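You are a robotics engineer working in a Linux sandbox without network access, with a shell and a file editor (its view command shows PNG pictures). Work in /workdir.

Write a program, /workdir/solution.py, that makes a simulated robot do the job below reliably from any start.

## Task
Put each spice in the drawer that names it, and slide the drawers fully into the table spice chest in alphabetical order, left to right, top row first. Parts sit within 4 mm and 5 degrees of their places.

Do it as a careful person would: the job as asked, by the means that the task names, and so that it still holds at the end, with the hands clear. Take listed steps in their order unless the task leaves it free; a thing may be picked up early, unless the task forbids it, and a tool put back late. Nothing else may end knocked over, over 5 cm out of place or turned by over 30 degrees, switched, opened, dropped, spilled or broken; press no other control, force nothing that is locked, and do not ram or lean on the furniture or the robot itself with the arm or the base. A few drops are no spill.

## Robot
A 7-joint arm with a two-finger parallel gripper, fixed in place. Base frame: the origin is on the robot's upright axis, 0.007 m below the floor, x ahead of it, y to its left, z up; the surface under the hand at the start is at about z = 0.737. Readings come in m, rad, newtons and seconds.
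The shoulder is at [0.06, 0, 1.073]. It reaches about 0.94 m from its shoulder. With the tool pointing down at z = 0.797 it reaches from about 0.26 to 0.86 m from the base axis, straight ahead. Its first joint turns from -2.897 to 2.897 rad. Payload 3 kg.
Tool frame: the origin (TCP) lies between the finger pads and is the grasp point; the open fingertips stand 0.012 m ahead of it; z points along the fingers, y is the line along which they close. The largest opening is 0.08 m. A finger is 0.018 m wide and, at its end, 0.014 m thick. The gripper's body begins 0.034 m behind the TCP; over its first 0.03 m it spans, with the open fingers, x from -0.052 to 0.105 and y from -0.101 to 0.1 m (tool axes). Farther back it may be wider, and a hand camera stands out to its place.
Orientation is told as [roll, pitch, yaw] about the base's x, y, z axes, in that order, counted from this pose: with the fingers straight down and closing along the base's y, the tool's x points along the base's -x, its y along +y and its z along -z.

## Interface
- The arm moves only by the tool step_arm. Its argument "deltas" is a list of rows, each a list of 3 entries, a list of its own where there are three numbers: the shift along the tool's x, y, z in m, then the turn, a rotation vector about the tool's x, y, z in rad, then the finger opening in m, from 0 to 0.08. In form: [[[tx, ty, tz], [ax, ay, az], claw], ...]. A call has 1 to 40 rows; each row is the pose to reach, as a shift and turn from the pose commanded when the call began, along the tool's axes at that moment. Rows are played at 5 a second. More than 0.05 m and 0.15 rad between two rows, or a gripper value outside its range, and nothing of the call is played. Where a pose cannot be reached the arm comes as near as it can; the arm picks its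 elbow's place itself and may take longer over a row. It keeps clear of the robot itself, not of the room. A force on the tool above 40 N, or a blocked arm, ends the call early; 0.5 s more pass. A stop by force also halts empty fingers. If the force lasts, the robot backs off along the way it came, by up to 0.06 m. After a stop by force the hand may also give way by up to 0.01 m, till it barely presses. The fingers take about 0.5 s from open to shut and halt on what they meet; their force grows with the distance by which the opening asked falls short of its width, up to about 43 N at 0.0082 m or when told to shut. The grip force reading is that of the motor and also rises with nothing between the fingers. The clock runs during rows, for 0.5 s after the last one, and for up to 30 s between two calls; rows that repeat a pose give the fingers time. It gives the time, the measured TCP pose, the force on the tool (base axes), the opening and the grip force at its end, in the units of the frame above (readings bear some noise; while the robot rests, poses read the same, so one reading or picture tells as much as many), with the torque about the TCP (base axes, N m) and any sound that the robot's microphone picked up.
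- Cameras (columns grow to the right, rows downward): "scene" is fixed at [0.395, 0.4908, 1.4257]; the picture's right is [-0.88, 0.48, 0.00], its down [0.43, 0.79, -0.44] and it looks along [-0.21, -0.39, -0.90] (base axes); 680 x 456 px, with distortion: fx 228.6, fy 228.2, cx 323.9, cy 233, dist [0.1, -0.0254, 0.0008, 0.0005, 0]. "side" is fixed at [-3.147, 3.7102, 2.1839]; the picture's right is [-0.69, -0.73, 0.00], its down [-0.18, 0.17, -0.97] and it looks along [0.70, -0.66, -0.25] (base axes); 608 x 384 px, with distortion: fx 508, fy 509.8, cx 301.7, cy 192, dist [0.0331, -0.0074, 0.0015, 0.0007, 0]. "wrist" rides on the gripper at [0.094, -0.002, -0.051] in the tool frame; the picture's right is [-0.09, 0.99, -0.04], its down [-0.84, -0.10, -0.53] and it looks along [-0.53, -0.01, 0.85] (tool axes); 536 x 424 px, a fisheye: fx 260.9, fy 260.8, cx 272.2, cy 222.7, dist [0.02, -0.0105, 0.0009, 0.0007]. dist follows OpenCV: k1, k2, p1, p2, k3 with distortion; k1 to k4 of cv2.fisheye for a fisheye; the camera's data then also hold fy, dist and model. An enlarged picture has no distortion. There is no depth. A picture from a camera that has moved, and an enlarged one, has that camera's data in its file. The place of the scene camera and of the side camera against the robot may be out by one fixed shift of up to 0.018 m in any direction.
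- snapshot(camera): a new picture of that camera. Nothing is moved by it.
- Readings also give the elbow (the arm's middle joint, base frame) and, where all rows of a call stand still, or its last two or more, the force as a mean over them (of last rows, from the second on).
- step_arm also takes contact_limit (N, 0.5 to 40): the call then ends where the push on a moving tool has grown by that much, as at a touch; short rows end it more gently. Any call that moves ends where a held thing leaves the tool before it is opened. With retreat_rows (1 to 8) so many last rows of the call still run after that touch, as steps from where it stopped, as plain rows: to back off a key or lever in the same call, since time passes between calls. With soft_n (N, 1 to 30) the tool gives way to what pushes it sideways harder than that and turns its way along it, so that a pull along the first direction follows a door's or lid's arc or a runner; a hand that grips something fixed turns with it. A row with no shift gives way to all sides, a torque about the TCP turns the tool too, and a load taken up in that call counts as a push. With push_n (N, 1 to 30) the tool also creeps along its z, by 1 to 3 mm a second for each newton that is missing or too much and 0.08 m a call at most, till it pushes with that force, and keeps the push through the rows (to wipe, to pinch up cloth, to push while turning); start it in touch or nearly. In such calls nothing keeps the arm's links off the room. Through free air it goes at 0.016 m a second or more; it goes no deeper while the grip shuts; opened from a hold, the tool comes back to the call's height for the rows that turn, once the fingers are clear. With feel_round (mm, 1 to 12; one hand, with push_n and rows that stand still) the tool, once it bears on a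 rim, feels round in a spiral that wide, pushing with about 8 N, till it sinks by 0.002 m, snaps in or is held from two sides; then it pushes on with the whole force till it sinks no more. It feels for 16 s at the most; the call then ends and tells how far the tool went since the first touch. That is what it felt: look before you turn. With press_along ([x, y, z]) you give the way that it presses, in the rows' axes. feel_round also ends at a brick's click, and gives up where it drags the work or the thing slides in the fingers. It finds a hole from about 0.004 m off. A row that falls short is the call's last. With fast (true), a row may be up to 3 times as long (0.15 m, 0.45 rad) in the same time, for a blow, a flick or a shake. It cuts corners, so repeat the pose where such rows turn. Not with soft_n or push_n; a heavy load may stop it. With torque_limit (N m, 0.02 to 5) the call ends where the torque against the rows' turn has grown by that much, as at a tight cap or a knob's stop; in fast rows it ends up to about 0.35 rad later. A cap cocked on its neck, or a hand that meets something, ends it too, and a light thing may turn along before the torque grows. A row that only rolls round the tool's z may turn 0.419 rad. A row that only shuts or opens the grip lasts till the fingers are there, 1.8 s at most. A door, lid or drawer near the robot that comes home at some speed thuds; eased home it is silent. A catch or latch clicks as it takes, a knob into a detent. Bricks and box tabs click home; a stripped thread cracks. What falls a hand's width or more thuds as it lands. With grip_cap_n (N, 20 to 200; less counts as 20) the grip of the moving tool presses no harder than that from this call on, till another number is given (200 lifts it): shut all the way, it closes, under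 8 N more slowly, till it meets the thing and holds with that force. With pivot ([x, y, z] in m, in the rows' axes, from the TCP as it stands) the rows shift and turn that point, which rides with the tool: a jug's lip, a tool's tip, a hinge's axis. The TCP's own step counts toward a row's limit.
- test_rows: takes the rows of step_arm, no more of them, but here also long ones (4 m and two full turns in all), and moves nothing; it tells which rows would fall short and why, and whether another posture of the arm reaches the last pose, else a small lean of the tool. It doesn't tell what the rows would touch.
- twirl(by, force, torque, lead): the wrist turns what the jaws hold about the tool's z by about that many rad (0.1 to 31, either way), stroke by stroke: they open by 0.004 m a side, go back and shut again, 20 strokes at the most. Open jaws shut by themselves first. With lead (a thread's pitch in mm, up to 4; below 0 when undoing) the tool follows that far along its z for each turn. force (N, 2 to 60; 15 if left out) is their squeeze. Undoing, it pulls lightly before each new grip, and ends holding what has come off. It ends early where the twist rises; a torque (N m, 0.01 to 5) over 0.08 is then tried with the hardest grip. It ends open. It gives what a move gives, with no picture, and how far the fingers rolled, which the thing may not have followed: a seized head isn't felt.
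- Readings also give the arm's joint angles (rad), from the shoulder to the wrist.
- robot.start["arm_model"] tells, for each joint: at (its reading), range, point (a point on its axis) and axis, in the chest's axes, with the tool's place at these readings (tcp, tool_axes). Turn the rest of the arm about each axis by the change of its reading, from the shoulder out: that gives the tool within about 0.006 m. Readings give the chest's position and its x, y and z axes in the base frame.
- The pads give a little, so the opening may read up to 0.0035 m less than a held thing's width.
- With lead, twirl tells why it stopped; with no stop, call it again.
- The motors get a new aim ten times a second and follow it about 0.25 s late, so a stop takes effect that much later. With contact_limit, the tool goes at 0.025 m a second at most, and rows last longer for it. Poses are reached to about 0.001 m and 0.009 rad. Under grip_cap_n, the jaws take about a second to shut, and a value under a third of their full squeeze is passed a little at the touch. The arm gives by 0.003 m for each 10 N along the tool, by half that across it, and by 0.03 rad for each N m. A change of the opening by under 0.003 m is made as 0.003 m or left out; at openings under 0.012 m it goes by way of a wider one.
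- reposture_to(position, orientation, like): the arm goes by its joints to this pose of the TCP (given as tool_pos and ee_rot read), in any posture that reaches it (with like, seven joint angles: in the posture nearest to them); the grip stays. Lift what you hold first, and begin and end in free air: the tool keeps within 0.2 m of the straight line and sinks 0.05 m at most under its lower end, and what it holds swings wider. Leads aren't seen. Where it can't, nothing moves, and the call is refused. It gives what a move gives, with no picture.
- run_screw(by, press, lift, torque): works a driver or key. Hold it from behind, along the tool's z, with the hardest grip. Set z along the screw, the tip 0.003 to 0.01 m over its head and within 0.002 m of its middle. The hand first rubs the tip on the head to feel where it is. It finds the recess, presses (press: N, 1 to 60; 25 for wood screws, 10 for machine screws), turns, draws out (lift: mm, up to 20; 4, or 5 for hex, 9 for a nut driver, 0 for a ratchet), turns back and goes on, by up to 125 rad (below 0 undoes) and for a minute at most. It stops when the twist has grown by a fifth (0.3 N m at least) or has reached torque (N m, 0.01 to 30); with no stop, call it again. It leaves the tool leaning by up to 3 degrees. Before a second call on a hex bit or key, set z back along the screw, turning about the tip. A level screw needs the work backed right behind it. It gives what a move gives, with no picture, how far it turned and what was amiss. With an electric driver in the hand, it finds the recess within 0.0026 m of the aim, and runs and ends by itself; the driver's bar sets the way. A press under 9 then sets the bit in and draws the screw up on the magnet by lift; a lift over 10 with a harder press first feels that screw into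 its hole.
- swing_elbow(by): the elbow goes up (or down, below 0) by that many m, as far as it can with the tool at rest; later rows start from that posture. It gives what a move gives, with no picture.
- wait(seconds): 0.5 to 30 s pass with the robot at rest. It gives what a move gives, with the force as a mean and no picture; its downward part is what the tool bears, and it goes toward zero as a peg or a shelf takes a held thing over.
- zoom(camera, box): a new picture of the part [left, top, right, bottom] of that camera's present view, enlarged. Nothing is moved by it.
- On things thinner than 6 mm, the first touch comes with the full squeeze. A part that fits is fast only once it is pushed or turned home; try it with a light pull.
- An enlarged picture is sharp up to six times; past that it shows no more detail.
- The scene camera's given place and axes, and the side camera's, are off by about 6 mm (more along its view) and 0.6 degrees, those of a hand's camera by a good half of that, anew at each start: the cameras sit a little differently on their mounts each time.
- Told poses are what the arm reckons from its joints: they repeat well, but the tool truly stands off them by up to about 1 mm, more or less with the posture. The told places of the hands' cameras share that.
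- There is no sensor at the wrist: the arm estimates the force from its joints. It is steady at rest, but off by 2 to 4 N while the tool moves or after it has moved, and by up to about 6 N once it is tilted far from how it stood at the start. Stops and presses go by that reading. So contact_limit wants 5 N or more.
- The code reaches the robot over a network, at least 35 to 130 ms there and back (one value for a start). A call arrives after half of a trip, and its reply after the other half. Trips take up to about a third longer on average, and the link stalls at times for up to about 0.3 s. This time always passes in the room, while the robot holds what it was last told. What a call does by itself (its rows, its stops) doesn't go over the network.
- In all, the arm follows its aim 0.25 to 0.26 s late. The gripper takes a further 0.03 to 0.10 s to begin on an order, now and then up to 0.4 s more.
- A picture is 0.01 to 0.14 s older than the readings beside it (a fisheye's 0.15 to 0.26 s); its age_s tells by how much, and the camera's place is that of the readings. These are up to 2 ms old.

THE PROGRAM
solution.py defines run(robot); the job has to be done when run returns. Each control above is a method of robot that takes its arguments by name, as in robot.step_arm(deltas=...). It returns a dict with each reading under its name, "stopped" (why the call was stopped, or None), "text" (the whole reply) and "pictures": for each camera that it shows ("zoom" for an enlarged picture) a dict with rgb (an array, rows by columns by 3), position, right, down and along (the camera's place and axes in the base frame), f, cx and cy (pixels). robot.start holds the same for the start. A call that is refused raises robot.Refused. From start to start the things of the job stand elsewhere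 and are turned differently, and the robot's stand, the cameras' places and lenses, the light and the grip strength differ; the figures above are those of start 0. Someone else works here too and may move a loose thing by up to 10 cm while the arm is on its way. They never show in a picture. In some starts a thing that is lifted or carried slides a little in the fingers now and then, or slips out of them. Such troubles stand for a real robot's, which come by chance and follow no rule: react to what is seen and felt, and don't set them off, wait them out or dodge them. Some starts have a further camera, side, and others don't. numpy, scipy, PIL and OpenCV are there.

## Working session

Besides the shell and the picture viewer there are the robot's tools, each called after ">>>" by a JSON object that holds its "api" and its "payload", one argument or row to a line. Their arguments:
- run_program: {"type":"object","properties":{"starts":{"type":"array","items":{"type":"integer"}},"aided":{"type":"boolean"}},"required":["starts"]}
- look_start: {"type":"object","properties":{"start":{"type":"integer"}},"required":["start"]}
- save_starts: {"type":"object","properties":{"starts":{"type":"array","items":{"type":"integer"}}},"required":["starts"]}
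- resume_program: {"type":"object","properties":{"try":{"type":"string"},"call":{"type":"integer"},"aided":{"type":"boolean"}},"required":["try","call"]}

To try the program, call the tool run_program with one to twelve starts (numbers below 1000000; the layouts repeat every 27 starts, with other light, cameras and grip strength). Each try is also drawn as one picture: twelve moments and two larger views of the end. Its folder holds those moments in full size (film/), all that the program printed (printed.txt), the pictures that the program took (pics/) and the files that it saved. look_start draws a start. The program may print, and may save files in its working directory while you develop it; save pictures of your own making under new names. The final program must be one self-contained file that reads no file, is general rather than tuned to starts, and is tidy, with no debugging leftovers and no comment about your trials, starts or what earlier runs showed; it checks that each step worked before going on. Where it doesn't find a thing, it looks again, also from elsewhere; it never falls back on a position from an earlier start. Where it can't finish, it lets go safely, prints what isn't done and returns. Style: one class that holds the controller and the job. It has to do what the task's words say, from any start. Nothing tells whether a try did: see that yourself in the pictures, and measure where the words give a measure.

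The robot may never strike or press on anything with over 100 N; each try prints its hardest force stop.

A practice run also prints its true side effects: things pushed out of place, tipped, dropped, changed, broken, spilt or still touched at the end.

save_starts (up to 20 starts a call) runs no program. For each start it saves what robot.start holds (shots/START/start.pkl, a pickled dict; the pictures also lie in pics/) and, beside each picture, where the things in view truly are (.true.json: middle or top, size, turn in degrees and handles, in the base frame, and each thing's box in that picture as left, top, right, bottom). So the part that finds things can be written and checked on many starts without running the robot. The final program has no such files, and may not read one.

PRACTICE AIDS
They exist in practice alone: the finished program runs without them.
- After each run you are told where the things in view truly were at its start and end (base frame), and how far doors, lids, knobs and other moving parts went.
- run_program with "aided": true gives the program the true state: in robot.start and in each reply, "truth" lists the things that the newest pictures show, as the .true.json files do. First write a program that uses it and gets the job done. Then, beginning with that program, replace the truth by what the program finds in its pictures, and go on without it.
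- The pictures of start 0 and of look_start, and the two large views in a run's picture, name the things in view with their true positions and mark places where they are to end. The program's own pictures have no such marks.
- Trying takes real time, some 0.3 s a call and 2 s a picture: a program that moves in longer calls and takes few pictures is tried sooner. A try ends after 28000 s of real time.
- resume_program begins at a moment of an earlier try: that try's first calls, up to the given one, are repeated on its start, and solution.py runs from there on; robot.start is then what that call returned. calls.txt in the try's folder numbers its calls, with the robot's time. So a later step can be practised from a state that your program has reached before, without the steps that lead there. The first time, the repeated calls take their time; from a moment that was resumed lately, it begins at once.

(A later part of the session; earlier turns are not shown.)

```bash
cd /workdir && sed -n 52,165p src/c_arm.py
```

```text
    def bearing(self, points):
        return np.arctan2(points[..., 1] - self.shoulder[1], points[..., 0] - self.shoulder[0])

    def radius(self, points):
        return np.linalg.norm(points[..., :2] - self.shoulder[:2], axis=-1)

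    def posture(self, poses):
        """The easiest posture for each tool pose. Its strain is infinite where there is none."""
        roll = np.linspace(self.limits[6, 0] + 0.03, self.limits[6, 1] - 0.03, 72)
        x, y, z, tcp = (poses[:, None, :3, k] for k in range(4))
        outward = y * np.sin(roll)[:, None] - x * np.cos(roll)[:, None]
        hinge = np.cross(outward, z)
        wrist = tcp - self.hand_length * z - self.hand_offset * outward
        span = np.linalg.norm(wrist - self.shoulder, axis=-1)
        line = unit(wrist - self.shoulder)
        left = unit(np.cross(UP, line))
        over = np.cross(line, left)
        opening = np.arccos(np.clip(
            (span ** 2 + self.forearm ** 2 - self.upper_arm ** 2) / (2 * span * self.forearm), -1, 1))
        dip = opening + self.forearm_kink
        sideways, upwards = dot(hinge, left), dot(hinge, over)
        needed = dot(hinge, line) / np.tan(dip) / (np.hypot(sideways, upwards) + 1e-9)
        swing = wrap(np.arcsin(np.clip(needed, -1, 1)) - np.arctan2(upwards, sideways))
        crest = over * np.cos(swing)[..., None] + left * np.sin(swing)[..., None]
        along = line * np.cos(dip)[..., None] - crest * np.sin(dip)[..., None]
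        twist = np.arccos(np.clip(dot(hinge, np.cross(crest, line)), -1, 1))
        bend = np.arctan2(dot(along, outward), dot(along, z))
        slack = self.upper_arm + self.forearm - span
        spare_roll = np.minimum(roll - self.limits[6, 0], self.limits[6, 1] - roll)
        strain = (2.0 * swing ** 2 + 0.5 * twist ** 2 + np.exp(-spare_roll / 0.15)
                  + np.exp(-np.maximum(slack, 0) / 0.01))
        strain[(slack < 1.0 * MM) | (span < 0.24) | (abs(needed) > 1) | (abs(swing) > 0.9)
               | (twist > 1.9) | (bend < self.limits[5, 0] + 0.1) | (bend > 2.3)] = np.inf
        best = np.arange(len(poses)), strain.argmin(axis=1)
        return SimpleNamespace(strain=strain[best], roll=roll[best[1]], wrist=wrist[best], hinge=hinge[best],
                               along=along[best], bend=bend[best],
                               knuckle=wrist[best] + outward[best] * self.hand_offset / 2)

    @staticmethod
    def outline_hand():
        """Points on the edges of the hand without its fingers, in the tool frame."""
        camera = frame((0.09, 0, -0.05)) @ about(1, -0.57)
        angle, depth = grid(np.arange(16) * np.pi / 8, (-0.29, -0.11))
        return np.vstack([
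            box_skin(*HAND_BODY, 0.007, 2), box_skin((-0.053, -0.016, -0.084), (-0.03, 0.016, -0.044), 0.007, 2),
            place(camera, box_skin((-0.016, -0.015, -0.03), (0.014, 0.015, -0.002), 0.007, 2)),
            np.linspace((0.03, 0, -0.082), (0.075, 0, -0.064), 7), 0.047 * heading(angle) + np.outer(depth, UP)])

    @staticmethod
    def outline_fingers(opening):
        """Points on both fingers at an opening, or at each of several, in the tool frame."""
        sections = [(12, 6, 0, 14.5), (9, 9, 0, 14.5), (1, 9, 0, 14.5), (-6, 9, 0, 14.5),
                    (-15, 10, 12, 21), (-24, 10.5, 12, 27), (-33, 10.5, 12, 27)]
        points = np.array([(x * MM, side * y * MM, z * MM, side)
                           for z, half, inner, outer in sections for side in (-1, 1)
                           for x in (-half, 0, half) for y in np.linspace(inner, outer, 3)])
        return points[:, :3] + np.multiply.outer(opening, np.outer(points[:, 3], (0, 0.5, 0)))

    def clearance(self, points, ignore=(), table=True):
        """How far each point is from the table and from the things on it."""
        nearest = points[..., 2] - self.table if table else np.ones(points.shape[:-1])
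        nearest = np.minimum(nearest, 0.1)
        if self.table_pose is not None:
            x, y, z = np.moveaxis(place(np.linalg.inv(self.table_pose), points), -1, 0)
            to_walls = np.minimum(TABLE_HALF[0] - x, TABLE_HALF[1] + y)
            nearest = np.minimum(nearest, to_walls + np.interp(z, (0.14, 0.2), (0.02, -0.02)))
        for thing in self.things:
            if thing in ignore or thing is self.held:
                continue
            low, high = thing.shape.bounds * thing.size
            offset = points - place(thing.pose, (low + high) / 2)
            near = np.einsum("...i,...i", offset, offset) < (nearest.clip(0) + np.linalg.norm(high - low) / 2) ** 2
            local = place(np.linalg.inv(thing.pose), points[near])
            for low, high in thing.shape.boxes * thing.size:
                nearest[near] = np.minimum(nearest[near], box_distance(local, low, high))
        return nearest

    def hand_clearance(self, poses, more=(), ignore=()):
        """How far the hand, with more sets of points in its frame, is from everything at each pose."""
        room = self.clearance(place(poses, np.vstack([self.hand_skin, *more])), ignore).min(axis=-1)
        for chest in self.of_shape(CHEST):
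            ledge = place(np.linalg.inv(poses) @ chest.pose, box_skin(*CHEST.boxes[0] * chest.size, 0.012, 2))
            round_axis = np.stack([np.hypot(ledge[..., 0], ledge[..., 1]), ledge[..., 2]], axis=-1)
            to_wrist = box_distance(round_axis, (-1, -0.29), (0.05, -0.11))
            room = np.minimum(room, np.minimum(to_wrist, box_distance(ledge, *HAND_BODY)).min(axis=-1))
        return room

    def arm_clearance(self, posture):
        """How far the wrist and the forearm are from everything, for each posture."""
        aside, back, size = np.array([(0, 0, 0.052), (0.04, 0, 0.055), (0.08, 0, 0.055), (0.085, 0.06, 0.04),
                                      (0.08, 0.12, 0.035), (0.04, 0.18, 0.05), (0, 0.24, 0.06), (0, 0.32, 0.06)]).T
        centres = (posture.wrist[:, None] + posture.hinge[:, None] * aside[:, None]
                   - posture.along[:, None] * back[:, None])
        return np.minimum((self.clearance(centres) - size).min(axis=1), self.clearance(posture.knuckle) - 0.052)

    def effort(self, poses, opening, touching=(), ignore=()):
        """How awkward each tool pose is: infinite if out of reach or too near anything.

        The fingers alone may meet the things in touching; those in ignore don't count at all.
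        """
        posture = self.posture(poses)
        cost = posture.strain + barrier(self.arm_clearance(posture), 0.012, 0.015)
        fine = np.isfinite(cost)
        fingers = place(poses[fine], self.outline_fingers(np.broadcast_to(opening, len(poses))[fine]))
        cost[fine] += barrier(self.clearance(fingers, [*touching, *ignore], table=False).min(axis=1), 2.5 * MM, 2 * MM)
        fine = np.isfinite(cost)
        cost[fine] += barrier(self.hand_clearance(poses[fine], ignore=ignore), 4 * MM, 7 * MM)
        for failed in self.failed:
            distance, angle = gap(failed, poses)
            cost += 3 * np.exp(-(distance / 0.1) ** 2 - (angle / 0.35) ** 2)
        return cost

    # Moving.
```

```bash
cd /workdir && cat src/d_table.py src/e_sight.py
```

```text
    def flatten(self, view, plane, half, pitch):
        """A view as it falls on a frame's xy plane (x along the columns), and where that is valid."""
        xs, ys = (np.arange(-round(h / pitch), round(h / pitch) + 1) * pitch for h in np.broadcast_to(half, 2))
        points = np.stack([*np.meshgrid(xs, ys), np.zeros((len(ys), len(xs)))], axis=-1)
        seen = place(np.linalg.inv(self.camera(view)) @ plane, points)
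        spots = self.pixels(view, seen).astype(np.float32)
        shrink = pitch * view.focal[0] / np.linalg.norm(seen[len(ys) // 2, len(xs) // 2])
        rgb = view.rgb.astype(np.float32)
        if shrink > 1.3:
            rgb = cv2.GaussianBlur(rgb, (0, 0), 0.35 * shrink)
        image = cv2.remap(rgb, spots, None, cv2.INTER_LINEAR, borderMode=cv2.BORDER_REPLICATE)
        valid = cv2.remap(view.free, spots, None, cv2.INTER_NEAREST) > 0
        return image, valid & (unit(seen)[..., 2] > 0.5)

    # The table.

    def find_table(self, views):
        """Fit the table's outline. Its frame has x away from the robot."""
        pitch, half = 0.008, 1.2
        middle = np.array([self.shoulder[0] + 0.5, 0.0, self.table])
        field = 0.0
        for view in views:
            image, valid = self.flatten(view, frame(middle), half, pitch)
            field += edge_field(image, 0.02) * ndimage.binary_erosion(valid, iterations=3)
        field /= np.maximum(abs(field), 1.0) ** 0.5
        size = len(field)
        depth, width = np.round(TABLE_HALF / pitch).astype(int)
        best = -np.inf
        for yaw in np.radians(np.arange(-80, 80, 1.0)):
            crosswise = (field * np.exp(-2j * yaw)).real.astype(np.float32)
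            turn = cv2.getRotationMatrix2D((size // 2, size // 2), np.degrees(yaw), 1)
            crosswise = cv2.GaussianBlur(cv2.warpAffine(crosswise, turn, (size, size)), (0, 0), 1.5)
            long_side = cv2.blur(crosswise, (1, 2 * width + 1))
            short_side = -cv2.blur(crosswise, (2 * depth + 1, 1))
            score = sum(np.roll(long_side, side * depth, 1) + np.roll(short_side, side * width, 0) for side in (-1, 1))
            offsets = (np.arange(size) - size // 2) * pitch
            robot = place(about(2, -yaw), self.shoulder - middle)
            score[:, abs(offsets - TABLE_HALF[0] - robot[0] - 0.2) > 0.15] = -np.inf
            score[abs(offsets - robot[1]) > TABLE_HALF[1]] = -np.inf
            row, column = np.unravel_index(score.argmax(), score.shape)
            if score[row, column] > best:
                best = score[row, column]
                self.table_pose = frame(middle) @ about(2, yaw) @ frame((offsets[column], offsets[row], 0))
        return best

    def outline_table(self):
        """Find the table from the first pictures, then again with views from over its middle to both ends."""
        views = [self.lens, self.as_view(self.robot.start["pictures"]["scene"], on_hand=False)]
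        self.find_table(views)
        for yaw in (-1.2, 1.2):
            if self.travel(self.overview(yaw)):
                views.append(self.snapshot())
        self.find_table(views)
        return views

    def overview(self, yaw):
        """A pose of the tool high over the table, clear of everything."""
        return self.table_pose @ frame((-0.18, 0, 0.32)) @ about(2, yaw) @ FINGERS_DOWN

    def survey(self, shift=0.0):
        """Pictures of the whole table from above."""
        spots = [(-0.2, y) for y in np.linspace(0.42, -0.42, 4)] + [(0.1, y) for y in np.linspace(-0.42, 0.42, 5)]
        views = []
        for x, y in spots:
            target = place(self.table_pose, (x + shift, y * (1 - 4 * abs(shift)), 0))
            if self.go_above(target, 0.31):
                views.append(self.snapshot())
        return views

    def go_above(self, target, height):
        """Bring the camera as nearly over a target as the arm and the room allow."""
        inward = -heading(self.bearing(target))
        to_middle = unit((self.table_pose[:3, 3] - target) * (1, 1, 0))
        eye = target + height * UP + inward * max(self.radius(target) - 0.82, 0)
        return any(self.go_look(target, eye + shift) for shift in (0, 0.05 * inward, 0.06 * to_middle, 0.13 * to_middle))

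    # Finding shapes in pictures.

    def new_thing(self, shape, pose):
        return SimpleNamespace(key=object(), shape=shape, pose=pose, size=np.full(3, self.scale), name=None)

    def edges_on(self, views, plane, half, pitch, cover=()):
        """The edges that the views show on a plane, the nearer views counting more, without those of known things."""
        if not views:
            raise Setback("the camera can't get over the place")
        total, weights = 0.0, 1e-6
        for view in views:
            image, valid = self.flatten(self.covered(view, cover), plane, half, pitch)
            valid = ndimage.binary_erosion(valid, iterations=2)
            x, y, z = place(np.linalg.inv(plane), self.camera(view)[:3, 3]) / pitch
            rows, columns = (np.arange(size) - size // 2 for size in valid.shape)
            weight = valid * (z ** 2 / ((columns - x) ** 2 + (rows[:, None] - y) ** 2 + z ** 2)) ** 4
            grain = z / view.focal[0]
            total += weight * edge_field(image, view.faint / max(grain, 1.0), max(0.7, 0.6 * grain))
            weights += weight
        return (total / weights).astype(np.complex64)

    def covered(self, view, things):
        """A view in which the things are masked; of a board only the rim."""
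        free = view.free.copy()
        for thing in things:
            low, high = thing.shape.bounds * thing.size + np.array([[-2], [2]]) * MM
            parts = thing.shape.boxes * thing.size + np.array([[-2], [2]]) * MM
            if thing.shape is DRAWER:
                parts = [((low[0], -2 * MM, 0), high), parts[-1]]
            elif thing.shape is BOARD:
                parts = [(np.minimum(a, b) - (1.5 * MM, 1.5 * MM, a[2]), np.maximum(a, b) + 1.5 * MM)
                         for a, b in zip(*[(BOARD.points + way * BOARD.directions)[BOARD.points[:, 2] > 0] * thing.size
                                           for way in (-7 * MM, 7 * MM)])]
            for low, high in parts:
                corners = np.array(list(product(*zip(low, high))))
                spots = self.project(view, place(thing.pose, (corners[:, None] + corners).reshape(-1, 3) / 2))
                cv2.fillConvexPoly(free, cv2.convexHull(spots.clip(-5000, 5000).round().astype(np.int32)), 0)
        return SimpleNamespace(**{**vars(view), "free": free, "inner": view.inner & free})

    def matches(self, field, plane, pitch, shape, blur, count, face=np.eye(4)):
        """The best places on a plane for a shape's outline from above, as things with a score."""
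        points, directions = contour(shape, UP * 10)
        if shape.parts is None:
            on_top = (abs(points[:, 2] - shape.level) < 3 * MM) & (abs(directions[:, 2]) < 0.7)
            points, directions = points[on_top], directions[on_top]
        points, directions = place(face, points), directions @ face[:3, :3].T
        middle = np.r_[(points[:, :2].min(axis=0) + points[:, :2].max(axis=0)) / 2, shape.level] * self.scale
        offsets = (points * self.scale - middle) @ (1, 1j, 0) / pitch
        votes = -(directions @ (1, 1j, 0)) ** 2 / len(points)
        reach = abs(offsets).max()
        size = [fft.next_fast_len(int(length + reach) + 1) for length in field.shape]
        spectrum = ndimage.fourier_gaussian(fft.fft2(field, size), blur / pitch)
        best, best_yaw = np.full(field.shape, -1.0, np.float32), np.zeros(field.shape)
        for yaw in np.linspace(0, 2 * np.pi, 2 * int(2 * reach * pitch / blur + 4), endpoint=False):
            kernel, turned = np.zeros(size, np.complex64), np.round(offsets * np.exp(1j * yaw))
            np.add.at(kernel, (turned.imag.astype(int), turned.real.astype(int)), votes * np.exp(2j * yaw))
            score = fft.ifft2(spectrum * fft.fft2(kernel).conj()).real[:len(field), :field.shape[1]]
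            best_yaw[score > best] = yaw
            np.maximum(best, score, out=best)
        found = []
        for _ in range(count):
            row, column = np.unravel_index(best.argmax(), best.shape)
            spot = frame(((column - best.shape[1] // 2) * pitch, (row - len(best) // 2) * pitch, 0))
            found.append(self.new_thing(shape, plane @ spot @ about(2, best_yaw[row, column]) @ frame(-middle) @ face))
            found[-1].score = best[row, column]
            cv2.circle(best, (int(column), int(row)), int(np.ptp(points[:, 0]) / pitch), -1.0, -1)
        return found

    def edges_near(self, view, thing, window):
        """For the points of a thing's edges that should show, the picture's best edge within a window (m) of each."""
        eye = self.camera(view)[:3, 3]
        local, directions = contour(thing.shape, place(np.linalg.inv(thing.pose), eye) / thing.size)
        points = place(thing.pose, local * thing.size)
        spots = self.project(view, points)
        along = self.project(view, points + MM * directions @ thing.pose[:3, :3].T) - spots
        zoom = view.focal[0] / np.linalg.norm(points - eye, axis=1)
        shown = (sample(view.inner, spots) > 0) & (np.linalg.norm(along, axis=1) > 0.3 * MM * zoom)
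        for other in self.things:
            if other is not thing and other.shape in (CHEST, DRAWER):
                inside = np.linalg.inv(other.pose)
                boxes = other.shape.boxes * other.size + np.array([[-2], [2]]) * MM * (1 if other.shape is DRAWER else -1)
                shown &= ~hidden_by(boxes, place(inside, points), place(inside, eye))
        if shown.sum() < 8:
            return None
        local, spots, along, zoom = local[shown], spots[shown], unit(along[shown]), zoom[shown]
        normal = along[:, ::-1] * (1, -1)
        steps = np.linspace(-1.2, 1.2, 41)
        reach = np.maximum(window * zoom, 1.5)
        probes = spots[:, None] + (reach[:, None] * steps)[..., None] * normal[:, None]
        spread = (zoom[:, None] * np.linspace(-1, 1, 5) * MM)[..., None] * along[:, None]
        dx, dy = (sample(slope, probes[:, :, None] + spread[:, None]).mean(axis=2) for slope in view.slopes)
        across, lengthwise = (np.linalg.norm(dx * way[:, :1, None] + dy * way[:, 1:, None], axis=-1)
                              for way in (normal, along))
        peaks = (across[:, 1:-1] >= across[:, :-2]) & (across[:, 1:-1] > across[:, 2:])
        clear = np.maximum(across - 1.3 * lengthwise - across.min(axis=1)[:, None], 0)[:, 1:-1] * peaks
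        index, best = np.arange(len(spots)), (clear * np.exp(-0.8 * steps[1:-1] ** 2)).argmax(axis=1)
        before, peak, after = (across[index, best + k] for k in range(3))
        offset = steps[best + 1] + (steps[1] - steps[0]) * np.clip(
            (after - before) / (4 * peak - 2 * after - 2 * before + 1e-9), -0.5, 0.5)
        trust = clear[index, best] ** 2 / (clear[index, best] ** 2 + view.noise ** 2)
        return SimpleNamespace(local=local, normal=normal, spots=spots + normal * (offset * reach)[:, None], trust=trust,
                               reach=reach, support=trust * np.exp(-offset ** 2), share=shown.mean())

    def fit(self, views, thing, windows, freedom, mount_freedom=(0,) * 6):
        """Move a thing's model onto the edges in the views, in ever narrower windows (mm). Gives their support.

        The freedoms tell how far shift, turn, size and stretch of the thing, and the camera's mount, may be off.
        """
        spread = np.r_[np.pad(freedom, (0, 10 - len(freedom))), mount_freedom]
        moves = np.diag(spread)[spread > 0]
        pose, size, mount_error = thing.pose, thing.size, self.mount_error

        def apply(amounts):
            change = amounts @ moves
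            thing.pose = pose @ frame(change[:3], change[3:6])
            thing.size = size * (1 + change[6] + change[7:10])
            self.mount_error = mount_error @ frame(change[10:13], change[13:])

        def misses(amounts):
            apply(amounts)
            return np.concatenate([dot(self.project(view, place(thing.pose, edges.local * thing.size)) - edges.spots,
                                       edges.normal) for view, edges in seen])

        state, seen = np.zeros(len(moves)), []
        for window in windows:
            seen = [(view, edges) for view in views if (edges := self.edges_near(view, thing, window * MM))]
            if not seen:
                return 0.0
            trust, reach = (np.concatenate([getattr(edges, name) for _, edges in seen]) for name in ("trust", "reach"))
            miss = misses(state)
            slopes = np.stack([(misses(state + 1e-3 * move) - miss) / 1e-3 for move in np.eye(len(state))], axis=1)
            step = np.zeros(len(state))
            for softness in (1.0, 0.5, 0.3, 0.3):
                weight = trust / (1 + ((miss + slopes @ step) / (softness * reach)) ** 2) / (0.5 * reach) ** 2
                step = -np.linalg.solve(slopes.T * weight @ slopes + np.eye(len(state)), slopes.T * weight @ miss + state)
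            state = state + step
            apply(state)
        share = max(edges.share for _, edges in seen)
        return np.concatenate([edges.support for _, edges in seen]).mean() * min(1.0, share / (0.7 if thing.shape.parts else 0.2))

    def refit(self, views, thing, windows, freedom, least):
        """Fit a thing anew, unless the edges give less than the least support. True if they did bear it out."""
        pose = thing.pose
        score = self.fit(views, thing, windows, freedom)
        self.log("refit", thing, score)
        if score < least:
            thing.pose = pose
        return score >= least

    def ground(self, points, margin=3 * MM):
        """The height of the table or board under each point."""
        heights = np.full(points.shape[:-1], self.table)
        for board in self.of_shape(BOARD):
            low, high = BOARD.bounds * board.size
            beyond = box_distance(place(np.linalg.inv(board.pose), points)[..., :2], low[:2], high[:2])
            heights = np.where(beyond < margin, self.table + high[2], heights)
        return heights

    def of_shape(self, *shapes):
        return [thing for thing in self.things if any(thing.shape is shape for shape in shapes)]

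    @staticmethod
    def middle(thing):
        return place(thing.pose, thing.shape.bounds.mean(axis=0) * thing.size)

    def spot(self, shape, views, region, half, count=1, pitch=0.8 * MM, cover=()):
        """The likeliest places of a shape that stands on a region's plane, the best first."""
        plane = region @ frame(shape.level * self.scale * UP)
        field = self.edges_on(views, plane, half, pitch, cover)
        found = self.matches(field, plane, pitch, shape, max(pitch, MM), count)
        if shape.kind == "ginger":
            turned_over = frame(shape.bounds[1, 2] * self.scale * UP) @ about(1, np.pi)
            found += self.matches(field, plane, pitch, shape, max(pitch, MM), count, turned_over)
        if shape is DRAWER:
            reversal = frame((0, DRAWER.bounds[1, 1] * self.scale, 0)) @ about(2, np.pi)
            found += [self.new_thing(shape, thing.pose @ reversal) for thing in found]
        for thing in found:
            nearest = sorted(views, key=lambda view: np.linalg.norm(view.told[:3, 3] - thing.pose[:3, 3]))[:4]
            thing.score = self.fit(nearest, thing, (3, 2, 1.5, 1, 1), ON_PLANE)
        return sorted(found, key=lambda thing: -thing.score)

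    def tint(self, view, thing):
        """A spice's redness and blueness against the table's, and its brightness against what is round it."""
        rim = contour(thing.shape, place(np.linalg.inv(thing.pose), self.camera(view)[:3, 3]))[0] * thing.size
        core = thing.shape.parts[0].mean(axis=0) * thing.size
        inner, outer = (np.log(np.median(sample(view.rgb, self.project(view, place(thing.pose, points))), axis=0) + 8.0)
                        for points in (core + 0.55 * (rim - core), rim + 0.012 * unit(rim - core)))
        return np.r_[(inner - self.white)[::2] - (inner - self.white)[1], (inner - outer).mean()]

    def off_colour(self, view, spice):
        """What a spice's score loses for its tint."""
        wanted = TINTS[spice.shape.kind]
        misfit = (self.tint(view, spice) - wanted) / ((0.1, 0.1, 0.3) + 0.15 * np.abs(wanted))
        return 0.04 * max(dot(misfit, misfit) - 2.0, 0.0)

    def blobs(self, views, region, half):
        """Places where edges close round something small that is not known yet, the clearest first."""
        pitch, plane = 2 * MM, region @ frame(0.011 * UP)
        field = self.edges_on(views, plane, half, pitch, self.things)
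        offsets = (np.arange(-12, 13) + 1j * np.arange(-12, 13)[:, None]) * pitch
        ring = (abs(offsets) > 5 * MM) & (abs(offsets) < 24 * MM)
        score = signal.fftconvolve(field, ring * np.exp(-2j * np.angle(offsets)) / ring.sum(), "same").real
        spread = ndimage.gaussian_filter(abs(field), 6) - abs(ndimage.gaussian_filter(field, 6))
        score = ndimage.gaussian_filter(np.minimum(score, spread), 1.5)
        rows, columns = np.nonzero((score == ndimage.maximum_filter(score, 25)) & (score > 0.06))
        order = np.argsort(-score[rows, columns])
        spots = np.stack([columns - score.shape[1] // 2, rows - len(score) // 2, 0 * rows], axis=1)[order] * pitch
        return list(place(plane, spots))
```

```bash
cd /workdir && cat src/f_find.py
```

```text
    # Finding the things.

    def look_round(self):
        """Find the table, the chest, the boards, the drawers and the spices."""
        self.outline_table()
        views = self.search_chest()
        tops = [self.flatten(view, self.table_pose, TABLE_HALF - 0.1, 0.02) for view in views]
        self.white = np.log(np.median(np.vstack([image[valid] for image, valid in tops]), axis=0) + 8.0)
        self.note_drawers(views, self.table_pose, TABLE_HALF - 0.02)
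        self.note_boards(views)
        self.log("boards", self.chest, views)
        self.search(views, self.table_pose, TABLE_HALF - 0.02)

    def search_chest(self):
        """Survey the table till the chest is found. Gives the survey's views."""
        for shift in (0.0, 0.04, -0.04):
            views = self.survey(shift)
            if views and self.find_chest(views):
                return views
        raise Setback("the chest is nowhere to be seen")

    def find_chest(self, views):
        """Find the chest. Seen from all sides it gives the table's height, the scale and the camera's mount."""
        self.things = [thing for thing in self.things if thing.shape is not CHEST]
        found, mount_error = [], self.mount_error
        for lift in (-0.012, 0.0, 0.012):
            plane = raised(self.table_pose, CHEST.level * self.scale + lift)
            field = self.edges_on(views, plane, TABLE_HALF - 0.05, 4 * MM)
            found += self.matches(field, plane, 4 * MM, CHEST, 5 * MM, 1)
        best = max(found, key=lambda thing: thing.score)
        freedom = (0.02, 0.02, 0.02, 0, 0, 0.2, 0.04)
        chest = max((self.new_thing(CHEST, best.pose @ about(2, turn)) for turn in (0, np.pi)),
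                    key=lambda thing: self.fit(views, thing, (12, 9, 7, 5, 4, 3, 3), freedom))
        self.things.insert(0, chest)
        middle, inward, views = self.middle(chest), yaw_of(chest.pose) + np.pi / 2, list(views)
        looks = [(inward, rise, self.bearing(middle) + yaw) for rise, yaw in ((1.45, 2.9), (1.2, 1.45), (1.45, 0), (1.2, -1.4))]
        looks += [(inward + side, rise, inward + side) for side, rise in ((-0.6, 0.6), (0, 0.4), (0.6, 0.6))]
        for direction, rise, yaw in looks:
            if self.go_look(middle, middle + 0.26 * (UP * np.sin(rise) - heading(direction) * np.cos(rise)), yaw):
                views.append(self.close_up(middle, 0.13))
        windows = (14, 12, 10, 8, 7, 6, 5, 4, 3, 2, 1.5, 1, 1)
        if self.fit(views, chest, windows, freedom, (0.004,) * 3 + (0.008,) * 3) < 0.55:
            self.mount_error, self.things[0] = mount_error, self.chest or chest
            return False
        self.chest, self.scale = chest, chest.size[0]
        self.table = self.table_pose[2, 3] = chest.pose[2, 3]
        return True

    def is_vacant(self, thing):
        """Whether a thing would stand beside the known ones, not in them."""
        low, high = thing.shape.bounds * thing.size
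        core = place(thing.pose, np.linspace((0, low[1] + 0.02, 5 * MM), (0, high[1] - 0.02, 5 * MM), 9))
        return all(box_distance(place(np.linalg.inv(other.pose), core), *other.shape.bounds * other.size).min() > 0
                   for other in self.of_shape(CHEST, DRAWER, thing.shape))

    def note_boards(self, views):
        plane = raised(self.table_pose, BOARD.level)
        field = self.edges_on(views, plane, TABLE_HALF - 0.02, 3 * MM, self.things)
        found = self.matches(field, plane, 3 * MM, BOARD, 4 * MM, 5)
        for board in found:
            board.pose[2, 3], board.size = self.table, np.ones(3)
            board.score += self.fit(views, board, (12, 9, 6, 4, 3, 2, 1.5), (0.01, 0.01, 0, 0, 0, 0.1, 0, 0.06, 0.06))
        for board in sorted(found, key=lambda thing: -thing.score):
            if board.score > (0.8 if len(self.of_shape(BOARD)) < 2 else 1.2) and self.is_vacant(board):
                self.things.append(board)

    def note_drawers(self, views, region, half):
        """Add the drawers that the views show and that are not known yet, as yet without their names."""
        missing = len(NAMES) - len(self.of_shape(DRAWER))
        if missing > 0:
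            for drawer in self.spot(DRAWER, views, region, half, missing + 1, 1.5 * MM, self.of_shape(CHEST, DRAWER)):
                if drawer.score > 0.36 and self.is_vacant(drawer):
                    self.things.append(drawer)

    def search(self, views, region, half):
        """Take a close look at whatever is new in the views of a region, till nothing is missing."""
        self.note_drawers(views, region, half)
        for drawer in sorted(self.of_shape(DRAWER), key=lambda thing: self.bearing(self.middle(thing))):
            if drawer.name is None and not self.name_drawer(drawer):
                self.things.remove(drawer)
        for blob in self.blobs(views, region, half)[:2 * len(self.missing_spices()) + 4]:
            if self.missing_spices() and self.clearance(blob[None], self.of_shape(BOARD), table=False)[0] > 2 * MM:
                self.name_spice(blob)

    def known(self, shape, name):
        return next((thing for thing in self.of_shape(shape) if thing.name == name), None)

    def missing_spices(self):
        return [name for name in NAMES if name not in self.filled and not self.known(SPICES[name], name)]

    def look_down(self, target, reach):
        if not self.go_above(target, 0.24):
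            raise Setback("the camera can't get over the place")
        return self.close_up(target, reach)

    def name_drawer(self, drawer):
        """Read the label on a drawer's floor. Where a spice covers it, know the drawer again by its front's colour."""
        view = self.look_down(self.middle(drawer), 0.075)
        if self.fit([view], drawer, (4, 3, 2, 1.5, 1, 1), ON_PLANE) < 0.65:
            return False
        label = drawer.pose @ frame(np.array([0, 60, 3.75]) * MM * self.scale) @ about(0, np.pi)
        image, _ = self.flatten(view, label, np.array([22, 9]) * MM * self.scale, 0.2 * MM * self.scale)
        tone = cv2.GaussianBlur(np.log(image.mean(axis=2) + 12.0), (0, 0), 1)
        ink = cv2.morphologyEx(tone, cv2.MORPH_BLACKHAT, np.ones((15, 15), np.uint8))
        likeness = {name: cv2.matchTemplate(ink, lettering(name, 169), cv2.TM_CCOEFF_NORMED).max() for name in NAMES}
        front = place(drawer.pose, np.linspace((-20, 3, 33.5), (20, 3, 33.5), 21) * MM * self.scale)
        colour = np.log(np.median(sample(view.rgb, self.project(view, front)), axis=0) + 8.0)
        name = max(likeness, key=likeness.get)
        if likeness[name] < 0.6:
            unlike = {name: np.std(known - colour) for name, known in self.front_colours.items()}
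            name = min(unlike, key=unlike.get, default=None)
            if name is None or name in self.protrusion or unlike[name] > 0.12:
                return False
        self.front_colours.setdefault(name, colour)
        self.forget(self.known(DRAWER, name))
        self.filled.discard(name)
        drawer.name = name
        return True

    def forget(self, thing):
        self.things = [other for other in self.things if other is not thing]

    def best_spice(self, view, names, spot, half):
        """Of the named spices, the one that fits a close picture best by its outline and its colour."""
        found = []
        around = spot + 0.025 * heading(np.arange(8) * np.pi / 4)
        for name, height in product(names, np.unique(self.ground(around))):
            for spice in self.spot(SPICES[name], [view], frame((*spot[:2], height)), half, cover=self.things):
                spice.score -= self.off_colour(view, spice) + 0.15 * (self.ground(self.middle(spice)) != height)
                spice.name = name
                found.append(spice)
        return max(found, key=lambda thing: thing.score)

    def name_spice(self, blob):
        """Look at a blob, and keep it if it is a spice."""
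        spice = self.best_spice(self.look_down(blob, 0.07), NAMES, blob, 0.06)
        self.log("spice", spice, spice.score)
        rival = self.known(spice.shape, spice.name)
        if spice.score > (rival.score if rival else 0.42):
            self.forget(rival)
            self.things.append(spice)

    def check_neighbours(self):
        """Find anew the loose drawers below the camera that no longer stand where they did."""
        view = self.snapshot()
        for drawer in self.loose_drawers():
            offset = self.middle(drawer) - view.told[:3, 3]
            edges = self.edges_near(view, drawer, 2.5 * MM)
            if np.hypot(*offset[:2]) < 0.22 and edges and edges.share > 0.7 and edges.support.mean() < 0.42:
                self.find(DRAWER, drawer.name)
                return False
        return True

    def loose_drawers(self):
        return [thing for thing in self.of_shape(DRAWER) if thing.name not in self.protrusion and thing is not self.held]

    def find(self, shape, name):
        """A fresh close look at a drawer or spice. If it is gone, look round its place, then over the whole table."""
        thing = self.known(shape, name)
        last = self.middle(thing) if thing else None
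        for shift in (None, 0.03, -0.03, None):
            thing = self.known(shape, name)
            if thing:
                view = self.look_down(self.middle(thing), 0.075 if shape is DRAWER else 0.055)
                if self.confirm(thing, view):
                    return thing, view
                self.forget(thing)
            if shift is not None:
                self.search(self.survey(shift), self.table_pose, TABLE_HALF - 0.02)
            elif last is not None:
                sideways = 0.06 * heading(self.bearing(last) + np.pi / 2)
                views = [self.snapshot() for side in (-1, 1) if self.go_above(last + side * sideways, 0.3)]
                self.search(views, frame((*last[:2], self.table)), 0.17)
                last = None
        raise Setback(f"the {name} {'drawer ' * (shape is DRAWER)}is nowhere to be seen")

    def confirm(self, thing, view):
        """Measure a thing anew in a close picture from above. False if it isn't there."""
        if thing.shape is DRAWER:
            return self.fit([view], thing, (4, 3, 2, 1.5, 1, 1), ON_PLANE) > 0.65
        self.forget(thing)
        seen = self.best_spice(view, [thing.name], self.middle(thing), 0.05)
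        thing.pose, thing.score = seen.pose, seen.score
        self.things.append(thing)
        return thing.score > 0.42

    def clutter(self, drawer, view):
        """How much shading on a drawer's floor does not run along its walls. An empty floor shows little."""
        floor = drawer.pose @ frame(FLOOR_MIDDLE * self.scale)
        image, _ = self.flatten(view, floor, np.array([18, 32]) * MM * self.scale, 0.5 * MM * self.scale)
        slanting = 720 * ndimage.gaussian_filter(np.log(image + 12.0), (6, 6, 0), order=(1, 1, 0))
        return np.sqrt(dot(slanting, slanting).mean())

    def spice_inside(self, drawer, view):
        """A drawer's spice as it best fits on its floor in a close picture from above, with the room at its ends."""
        cavity, free = CAVITY * self.scale, np.zeros_like(view.free)
        corners = self.project(view, place(drawer.pose, box_skin(*cavity, 1)))
        cv2.fillConvexPoly(free, cv2.convexHull(corners.astype(np.int32)), 1)
        brightened = SimpleNamespace(**{**vars(view), "rgb": np.sqrt(view.rgb * np.float32(255)), "free": free})
        found = self.spot(SPICES[drawer.name], [self.with_slopes(brightened)],
                          drawer.pose @ frame(FLOOR_MIDDLE * self.scale), np.ptp(cavity, axis=0)[:2] / 2, 3)
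        for spice in found:
            body = place(np.linalg.inv(drawer.pose) @ spice.pose, np.vstack(spice.shape.parts) * spice.size)
            side_room, spice.end_room, _ = np.minimum(body - cavity[0], cavity[1] - body).min(axis=0)
            spice.score += 50 * min(min(side_room, spice.end_room) + 2 * MM, 0) - self.off_colour(view, spice) / 2
        spice = max(found, key=lambda thing: thing.score)
        self.log("inside", spice, (spice.score, self.clutter(drawer, view), spice.end_room))
        return spice

    def inspect_chest(self):
        """Measure the chest from the front, and how far each drawer stands out of it."""
        for attempt in range(3):
            if attempt:
                self.search_chest()
            face, inward = place(self.chest.pose, SLOTS.mean(axis=0) + 0.017 * UP), yaw_of(self.chest.pose) + np.pi / 2
            views = []
            for side, rise in ((-0.55, 0.65), (0.55, 0.65), (0, 0.5), (0, 0.9), (-0.7, 1.0), (0.7, 1.0)):
                eye = face + 0.25 * (UP * np.sin(rise) - heading(inward + side) * np.cos(rise))
                if len(views) < 2 and self.go_look(face, eye):
                    views.append(self.close_up(face, 0.12))
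            if self.refit(views, self.chest, (8, 6, 4, 3, 2, 1.5, 1, 1), ON_PLANE, 0.55):
                break
        for name in list(self.protrusion):
            self.measure_protrusion(name, views)
        self.log("slots", self.chest, views)

    def measure_protrusion(self, name, views):
        """Find a drawer along its slot. If it isn't there, it has to be looked for in front of the chest."""
        self.forget(self.known(DRAWER, name))
        drawer = max((self.new_thing(DRAWER, self.resting(name, out)) for out in np.arange(0, 0.068, 2 * MM)),
                     key=lambda thing: self.fit(views, thing, (2,), (1e-5,)))
        self.things.append(drawer)
        drawer.name = name
        if self.refit(views, drawer, (2, 1.5, 1, 1), (0.5 * MM, 3 * MM, 0.3 * MM), 0.55):
            self.protrusion[name] = -(np.linalg.inv(self.slot(name)) @ drawer.pose)[1, 3]
        else:
            del self.protrusion[name]
            self.filled.discard(name)
            drawer.pose = self.slot(name, 0.1)
            drawer.pose[2, 3] = self.table
```

```bash
cd /workdir && cat src/g_plan.py
```

```text
    # Choosing grips. A grip has the tool's pose, the opening before it, the thing's width in it,
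    # the thing's pose in the hand and a cost.

    def usable(self, poses, openings, widths, in_hand, costs, touching=()):
        """Yield the grips that the hand can come down to, the cheapest first."""
        unchecked, checked = np.argsort(costs)[:np.isfinite(costs).sum()], []
        while len(unchecked):
            batch, unchecked = unchecked[:250], unchecked[250:]
            for height, weight in ((0.0, 1.0), (0.02, 1e-3), (0.04, 1e-3), (HOVER, 0.3)):
                if len(batch):
                    costs[batch] += weight * self.effort(raised(poses[batch], height), openings[batch], touching)
                    batch = batch[np.isfinite(costs[batch])]
            checked = sorted([*checked, *batch], key=costs.item)
            while checked and costs[checked[0]] <= costs[unchecked[:1]].min(initial=np.inf):
                k = checked.pop(0)
                yield SimpleNamespace(
                    pose=poses[k], opening=openings[k], width=widths[k], in_hand=in_hand[k], cost=costs[k])

    @staticmethod
    def pinches(spice, most_skew):
        """Ways for upright fingers to shut on a spice: across it, askew (it then turns to them) or by its ends.

        Gives for each the frame between the fingers, the spice's width there, its pose once pinched, and a cost.
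        """
        breadth, length, _ = np.ptp(spice.shape.bounds, axis=0)
        body = spice.shape.parts[0] * spice.size
        core = place(spice.pose, np.average(body, axis=0, weights=(body[:, 0] - body[:, 0].mean()) ** 2))
        shifts = np.array([0, -3.5, 3.5, -7, 7] + [-14, 14] * int(is_long(spice.shape))) * MM
        spin, shift = grid(np.arange(24) * np.pi / 12, shifts)
        skew = wrap(spin - np.pi / 2, np.pi)
        costs = 25 * (shift / length) ** 2
        if is_long(spice.shape):
            by_ends = abs(skew) > 1.5
            costs += np.where(by_ends, 3.0, np.where(abs(skew) < most_skew, 2.5 * abs(skew), np.inf))
            costs += 150 * abs(shift * np.sin(skew))
            skew[by_ends] = 0.0
        else:
            costs += 2 * (length / breadth - 1) * abs(np.sin(skew))
            skew[:] = 0.0
        lengthwise = np.arctan2(-spice.pose[0, 1], spice.pose[1, 1])
        frames = frame(core) @ about(2, lengthwise + spin) @ frame(np.outer(shift, (1, 0, 0)))
        rim = contour(spice.shape, spice.pose[2, :3])[0] * spice.size
        x, y, _ = np.moveaxis(place(np.linalg.inv(frames) @ spice.pose, rim), -1, 0)
        between = np.stack([abs(x) < 17 * MM, abs(x - 4 * MM) < 8 * MM, abs(x + 4 * MM) < 8 * MM])
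        left, right = np.where(between, y, -1).max(axis=-1), np.where(between, y, 1).min(axis=-1)
        widths, ahead, behind = left - right
        taper = abs(ahead - behind) / (8 * MM)
        costs += np.where(taper > 1.2, np.inf, 2 * taper ** 2)
        pinched = frame(core) @ about(2, skew) @ frame(-core) @ spice.pose
        return frames @ frame(np.outer(left[0] + right[0], (0, 0.5, 0))), widths, pinched, costs

    def spice_grips(self, spice, most_skew=np.pi / 2):
        """Grips on a spice, with the hand leaning more or less and the fingertips just over the ground."""
        frames, widths, pinched, costs = self.pinches(spice, most_skew)
        index, tilt, roll, spare = grid(
            np.flatnonzero(np.isfinite(costs)), np.arange(-10, 11) * 0.08, (0, -0.13, 0.13), (0.024, 0.01))
        widths, openings = widths[index], np.minimum(widths[index] + spare, WIDE_OPEN)
        poses = frames[index] @ about(0, roll) @ about(1, tilt) @ FINGERS_DOWN
        lift = np.full(len(poses), 3 * MM)
        for side, aside in product((-1, 1), (widths / 2, openings / 2, openings / 2 + FINGER_THICKNESS)):
            tips = place(poses, FINGERTIP + np.multiply.outer(side * aside, [(0, 1, 0)]))
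            lift = np.maximum(lift, (self.ground(tips) + 1.8 * MM - tips[..., 2]).max(axis=1))
        costs = costs[index] + 1.2 * tilt ** 2 + 5 * abs(roll) + 0.6 * (spare < 0.02)
        costs += np.where(lift > 11 * MM, np.inf, (lift / 0.008) ** 2)
        poses = raised(poses, lift)
        in_hand = np.linalg.inv(poses) @ pinched[index]
        return self.usable(poses, openings, widths, in_hand, costs, [spice, *self.of_shape(BOARD)])

    def drawer_grips(self, drawer, by_front=False):
        """Grips across a drawer's front end or, unless only those will do, anywhere across it or on one wall."""
        holds = [(0, 7, 22, 1, 46.5, 0.3)]
        if not by_front:
            holds += [(0, y, 22, 1, 46.5, 0.01 * abs(y - 30)) for y in (30, 48, 63)]
            holds += [(0, 77.2, 30, 0, 3.7, 1.5), (0, 3.1, 35, 0, 6.2, 2.0)]
            holds += [(x, y, 32, 1, 3.6, 1.8) for x in (-21.45, 21.45) for y in (25, 57)]
        index, flip, tilt, spare = grid(np.arange(len(holds)), (0, np.pi), np.arange(-8, 9) * 0.1, (0.022, 0.011))
        holds = np.array(holds)[index]
        local = (frame(holds[:, :3] * MM * self.scale) @ about(2, holds[:, 3] * np.pi / 2 + flip)
                 @ about(1, tilt) @ FINGERS_DOWN)
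        widths = holds[:, 4] * MM * self.scale
        costs = holds[:, 5] + 0.8 * tilt ** 2 + 0.4 * (spare < 0.02)
        return self.usable(drawer.pose @ local, widths + spare, widths, np.linalg.inv(local), costs)

    def release_over(self, drawer, spice, grip):
        """The tool's pose for letting a spice go as low in a drawer as the fingers allow, and its cost."""
        height = np.ptp(spice.shape.bounds[:, 2]) * self.scale
        if is_long(spice.shape):
            spin, tilt, roll = grid(np.add.outer((0, np.pi), (0, -0.16, 0.16)).ravel(), (0, -0.25, 0.25), (0, -0.2, 0.2))
            costs = 5 * abs(wrap(spin, np.pi)) + 3 * abs(tilt) + 3 * abs(roll)
        else:
            spin, tilt, roll = grid(np.arange(16) * np.pi / 8, np.arange(-2, 3) * 0.25, (0.0,))
            costs = 1.5 * abs(tilt)
        middle = place(grip.in_hand, spice.shape.bounds.mean(axis=0) * spice.size)
        lying = grip.pose @ grip.in_hand
        along = lying[:2, 1] if is_long(spice.shape) else grip.pose[:2, 1]
        attitude = about(2, np.arctan2(along[0], along[1])) @ frame(turn=turn_of(grip.pose))
        lowest = FLOOR_MIDDLE * self.scale + (height / 2 + 3 * MM) * UP
        poses = drawer.pose @ frame(lowest) @ about(2, spin) @ attitude @ about(1, tilt) @ about(0, roll) @ frame(-middle)
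        drops = np.arange(0, 50, 2) * MM
        fingers = np.vstack(self.outline_fingers(np.array([grip.width - 4 * MM, grip.width + 8 * MM])))
        room = self.clearance(place(raised(poses, drops[:, None]), fingers), [spice], table=False).min(axis=-1)
        drop = drops[np.minimum.accumulate(room[::-1] > 3 * MM)[::-1].argmax(axis=0)]
        poses = raised(poses, drop)
        costs += 50 * drop + self.effort(poses, grip.width + 8 * MM, [drawer], [spice])
        costs += 0.3 * self.effort(raised(poses, 0.07 - drop), grip.width + 8 * MM, ignore=[spice])
        costs[room[-1] <= 3 * MM] = np.inf
        best = costs.argmin()
        return SimpleNamespace(pose=poses[best], above=raised(poses[best], 0.07 - drop[best]), cost=costs[best])

    def slot(self, name, out=0.0):
        """The pose of a drawer in its slot, with its front so far out of the chest."""
        spot = SLOTS[NAMES.index(name)] * self.scale + 0.7 * MM * UP
        return self.chest.pose @ frame(spot - np.multiply.outer(out, (0, 1, 0)))

    def resting(self, name, out):
        """The pose of a drawer left so far out of its slot. From half way out, its front sinks by the slot's play."""
        droop = 2 * MM / (73.5 * MM - out / self.scale) * (out > 38 * MM * self.scale)
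        return raised(self.slot(name), -0.7 * MM) @ about(0, droop) @ frame((0, -out, 0))

    def is_barred(self, drawer):
        """Whether another loose drawer stands in a drawer's way into its slot."""
        way = self.slot(drawer.name, np.linspace(LINED_UP, LODGED, 4) * self.scale)
        body = place(way, box_skin(*DRAWER.bounds * self.scale, 0.01))
        ignore = [thing for thing in self.things if thing is drawer or thing not in self.loose_drawers()]
        return self.clearance(body, ignore, table=False).min() < 8 * MM

    def entry(self, drawer, grip):
        """How far a drawer in a grip stays out of its slot when the hand can go no farther, and the cost of that."""
        outs = np.array([LINED_UP / MM, 90, 70, 50, 45, 40, 35, 30]) * MM * self.scale
        poses = self.slot(drawer.name, outs) @ np.linalg.inv(grip.in_hand)
        costs = np.maximum.accumulate(self.effort(poses, grip.width + 8 * MM, ignore=[drawer])) + 50 * (outs - outs[-1])
        costs[(outs > LODGED * self.scale) | self.is_barred(drawer)] = np.inf
        return SimpleNamespace(out=outs[costs.argmin()], cost=costs.min())

    def push(self, drawer, out):
        """The best pose of the shut fingers at a drawer's knob, in the drawer's frame, and its cost."""
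        spin, tilt = grid(np.add.outer((0, np.pi), np.arange(-2, 3) * 0.12).ravel(), np.arange(2, 10) * 0.1)
        attitudes = about(0, tilt) @ about(2, np.pi / 2 + spin) @ FINGERS_DOWN
        tips = place(attitudes, FINGERTIP)
        lead = tips[np.arange(len(tips)), tips[..., 1].argmax(axis=1)]
        poses = frame(KNOB_TIP * self.scale - MM * UP - lead) @ attitudes
        costs = np.max([self.effort(self.slot(drawer.name, distance) @ poses, 0.0, ignore=[drawer])
                        for distance in np.linspace(-MM, out + 0.015, 5)], axis=0)
        costs += 2 * abs(wrap(spin, np.pi)) + abs(tilt - 0.5) + 0.5 * gap(self.aim, self.slot(drawer.name) @ poses)[1]
        return SimpleNamespace(pose=poses[costs.argmin()], cost=costs.min())

    @staticmethod
    def cheapest(grips, sequel):
        """The grip that costs least together with its sequel, or None. Grips much like a tried one are passed over."""
        best, least, tried = None, np.inf, []
        for grip in grips:
            if grip.cost + 0.5 > least or len(tried) > 40:
                break
            if tried:
                distance, angle = gap(grip.pose, np.array(tried))
                if ((distance < 0.015) & (angle < 0.09)).any():
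                    continue
            tried.append(grip.pose)
            grip.sequel = sequel(grip)
            if grip.cost + grip.sequel.cost < least:
                best, least = grip, grip.cost + grip.sequel.cost
        return best

    def free_spots(self, thing):
        """Poses on the table where a thing is easy to work with and out of the way, and their costs."""
        x, y = grid(*(np.arange(0.07 - half, half - 0.07, 0.025) for half in TABLE_HALF))
        spots = place(self.table_pose, np.stack([x, y, 0 * x], axis=1))
        others = [other for other in self.things if other is not thing]
        room = np.min([box_distance(place(np.linalg.inv(other.pose), spots + 5 * MM * UP), *other.shape.bounds * other.size)
                       - 0.06 * (other.shape is CHEST) for other in others], axis=0)
        lane = box_distance(place(np.linalg.inv(self.chest.pose), spots), (-0.1, -0.24, -1), (0.1, 0, 1))
        costs = (2 * barrier(room, 0.06, 0.03) + barrier(lane, 0.05, 0.02) + ((self.radius(spots) - 0.53) / 0.13) ** 4
                 + 4 * np.linalg.norm(spots - self.middle(thing), axis=1))
        index, turn = grid(np.argsort(costs)[:8], np.arange(-3, 4) * 0.45)
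        middle = thing.shape.bounds.mean(axis=0) * thing.size * (1, 1, 0)
        poses = frame(spots[index]) @ about(2, self.bearing(spots[index]) - np.pi / 2 + turn) @ frame(-middle)
        return poses, costs[index] + 0.3 * turn ** 2

    def parking(self, thing):
        """A function that gives, for a grip, the best pose of the tool for setting a thing down, and its cost."""
        spots, costs = self.free_spots(thing)
        if thing.shape is DRAWER:
            next_grip = frame(np.array([0, 10, 22]) * MM) @ about(0, 0.45) @ about(2, np.pi / 2) @ FINGERS_DOWN
            costs = costs + np.minimum(self.effort(spots @ next_grip, 0.07, ignore=[thing]), 6.0)

        def sequel(grip):
            lying = grip.pose @ grip.in_hand
            attitude = about(2, np.arctan2(lying[0, 1], lying[1, 1])) @ frame(turn=turn_of(lying))
            if thing.shape is DRAWER:
                attitude = np.eye(4)
            else:
                attitude = raised(attitude, -place(attitude, np.vstack(thing.shape.parts) * thing.size)[:, 2].min())
            poses = spots @ attitude @ np.linalg.inv(grip.in_hand)
            total = costs + self.effort(poses, grip.opening, ignore=[thing])
            total += 0.3 * self.effort(raised(poses, HOVER), grip.opening, ignore=[thing])
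            return SimpleNamespace(pose=poses[total.argmin()], cost=total.min())
        return sequel
```

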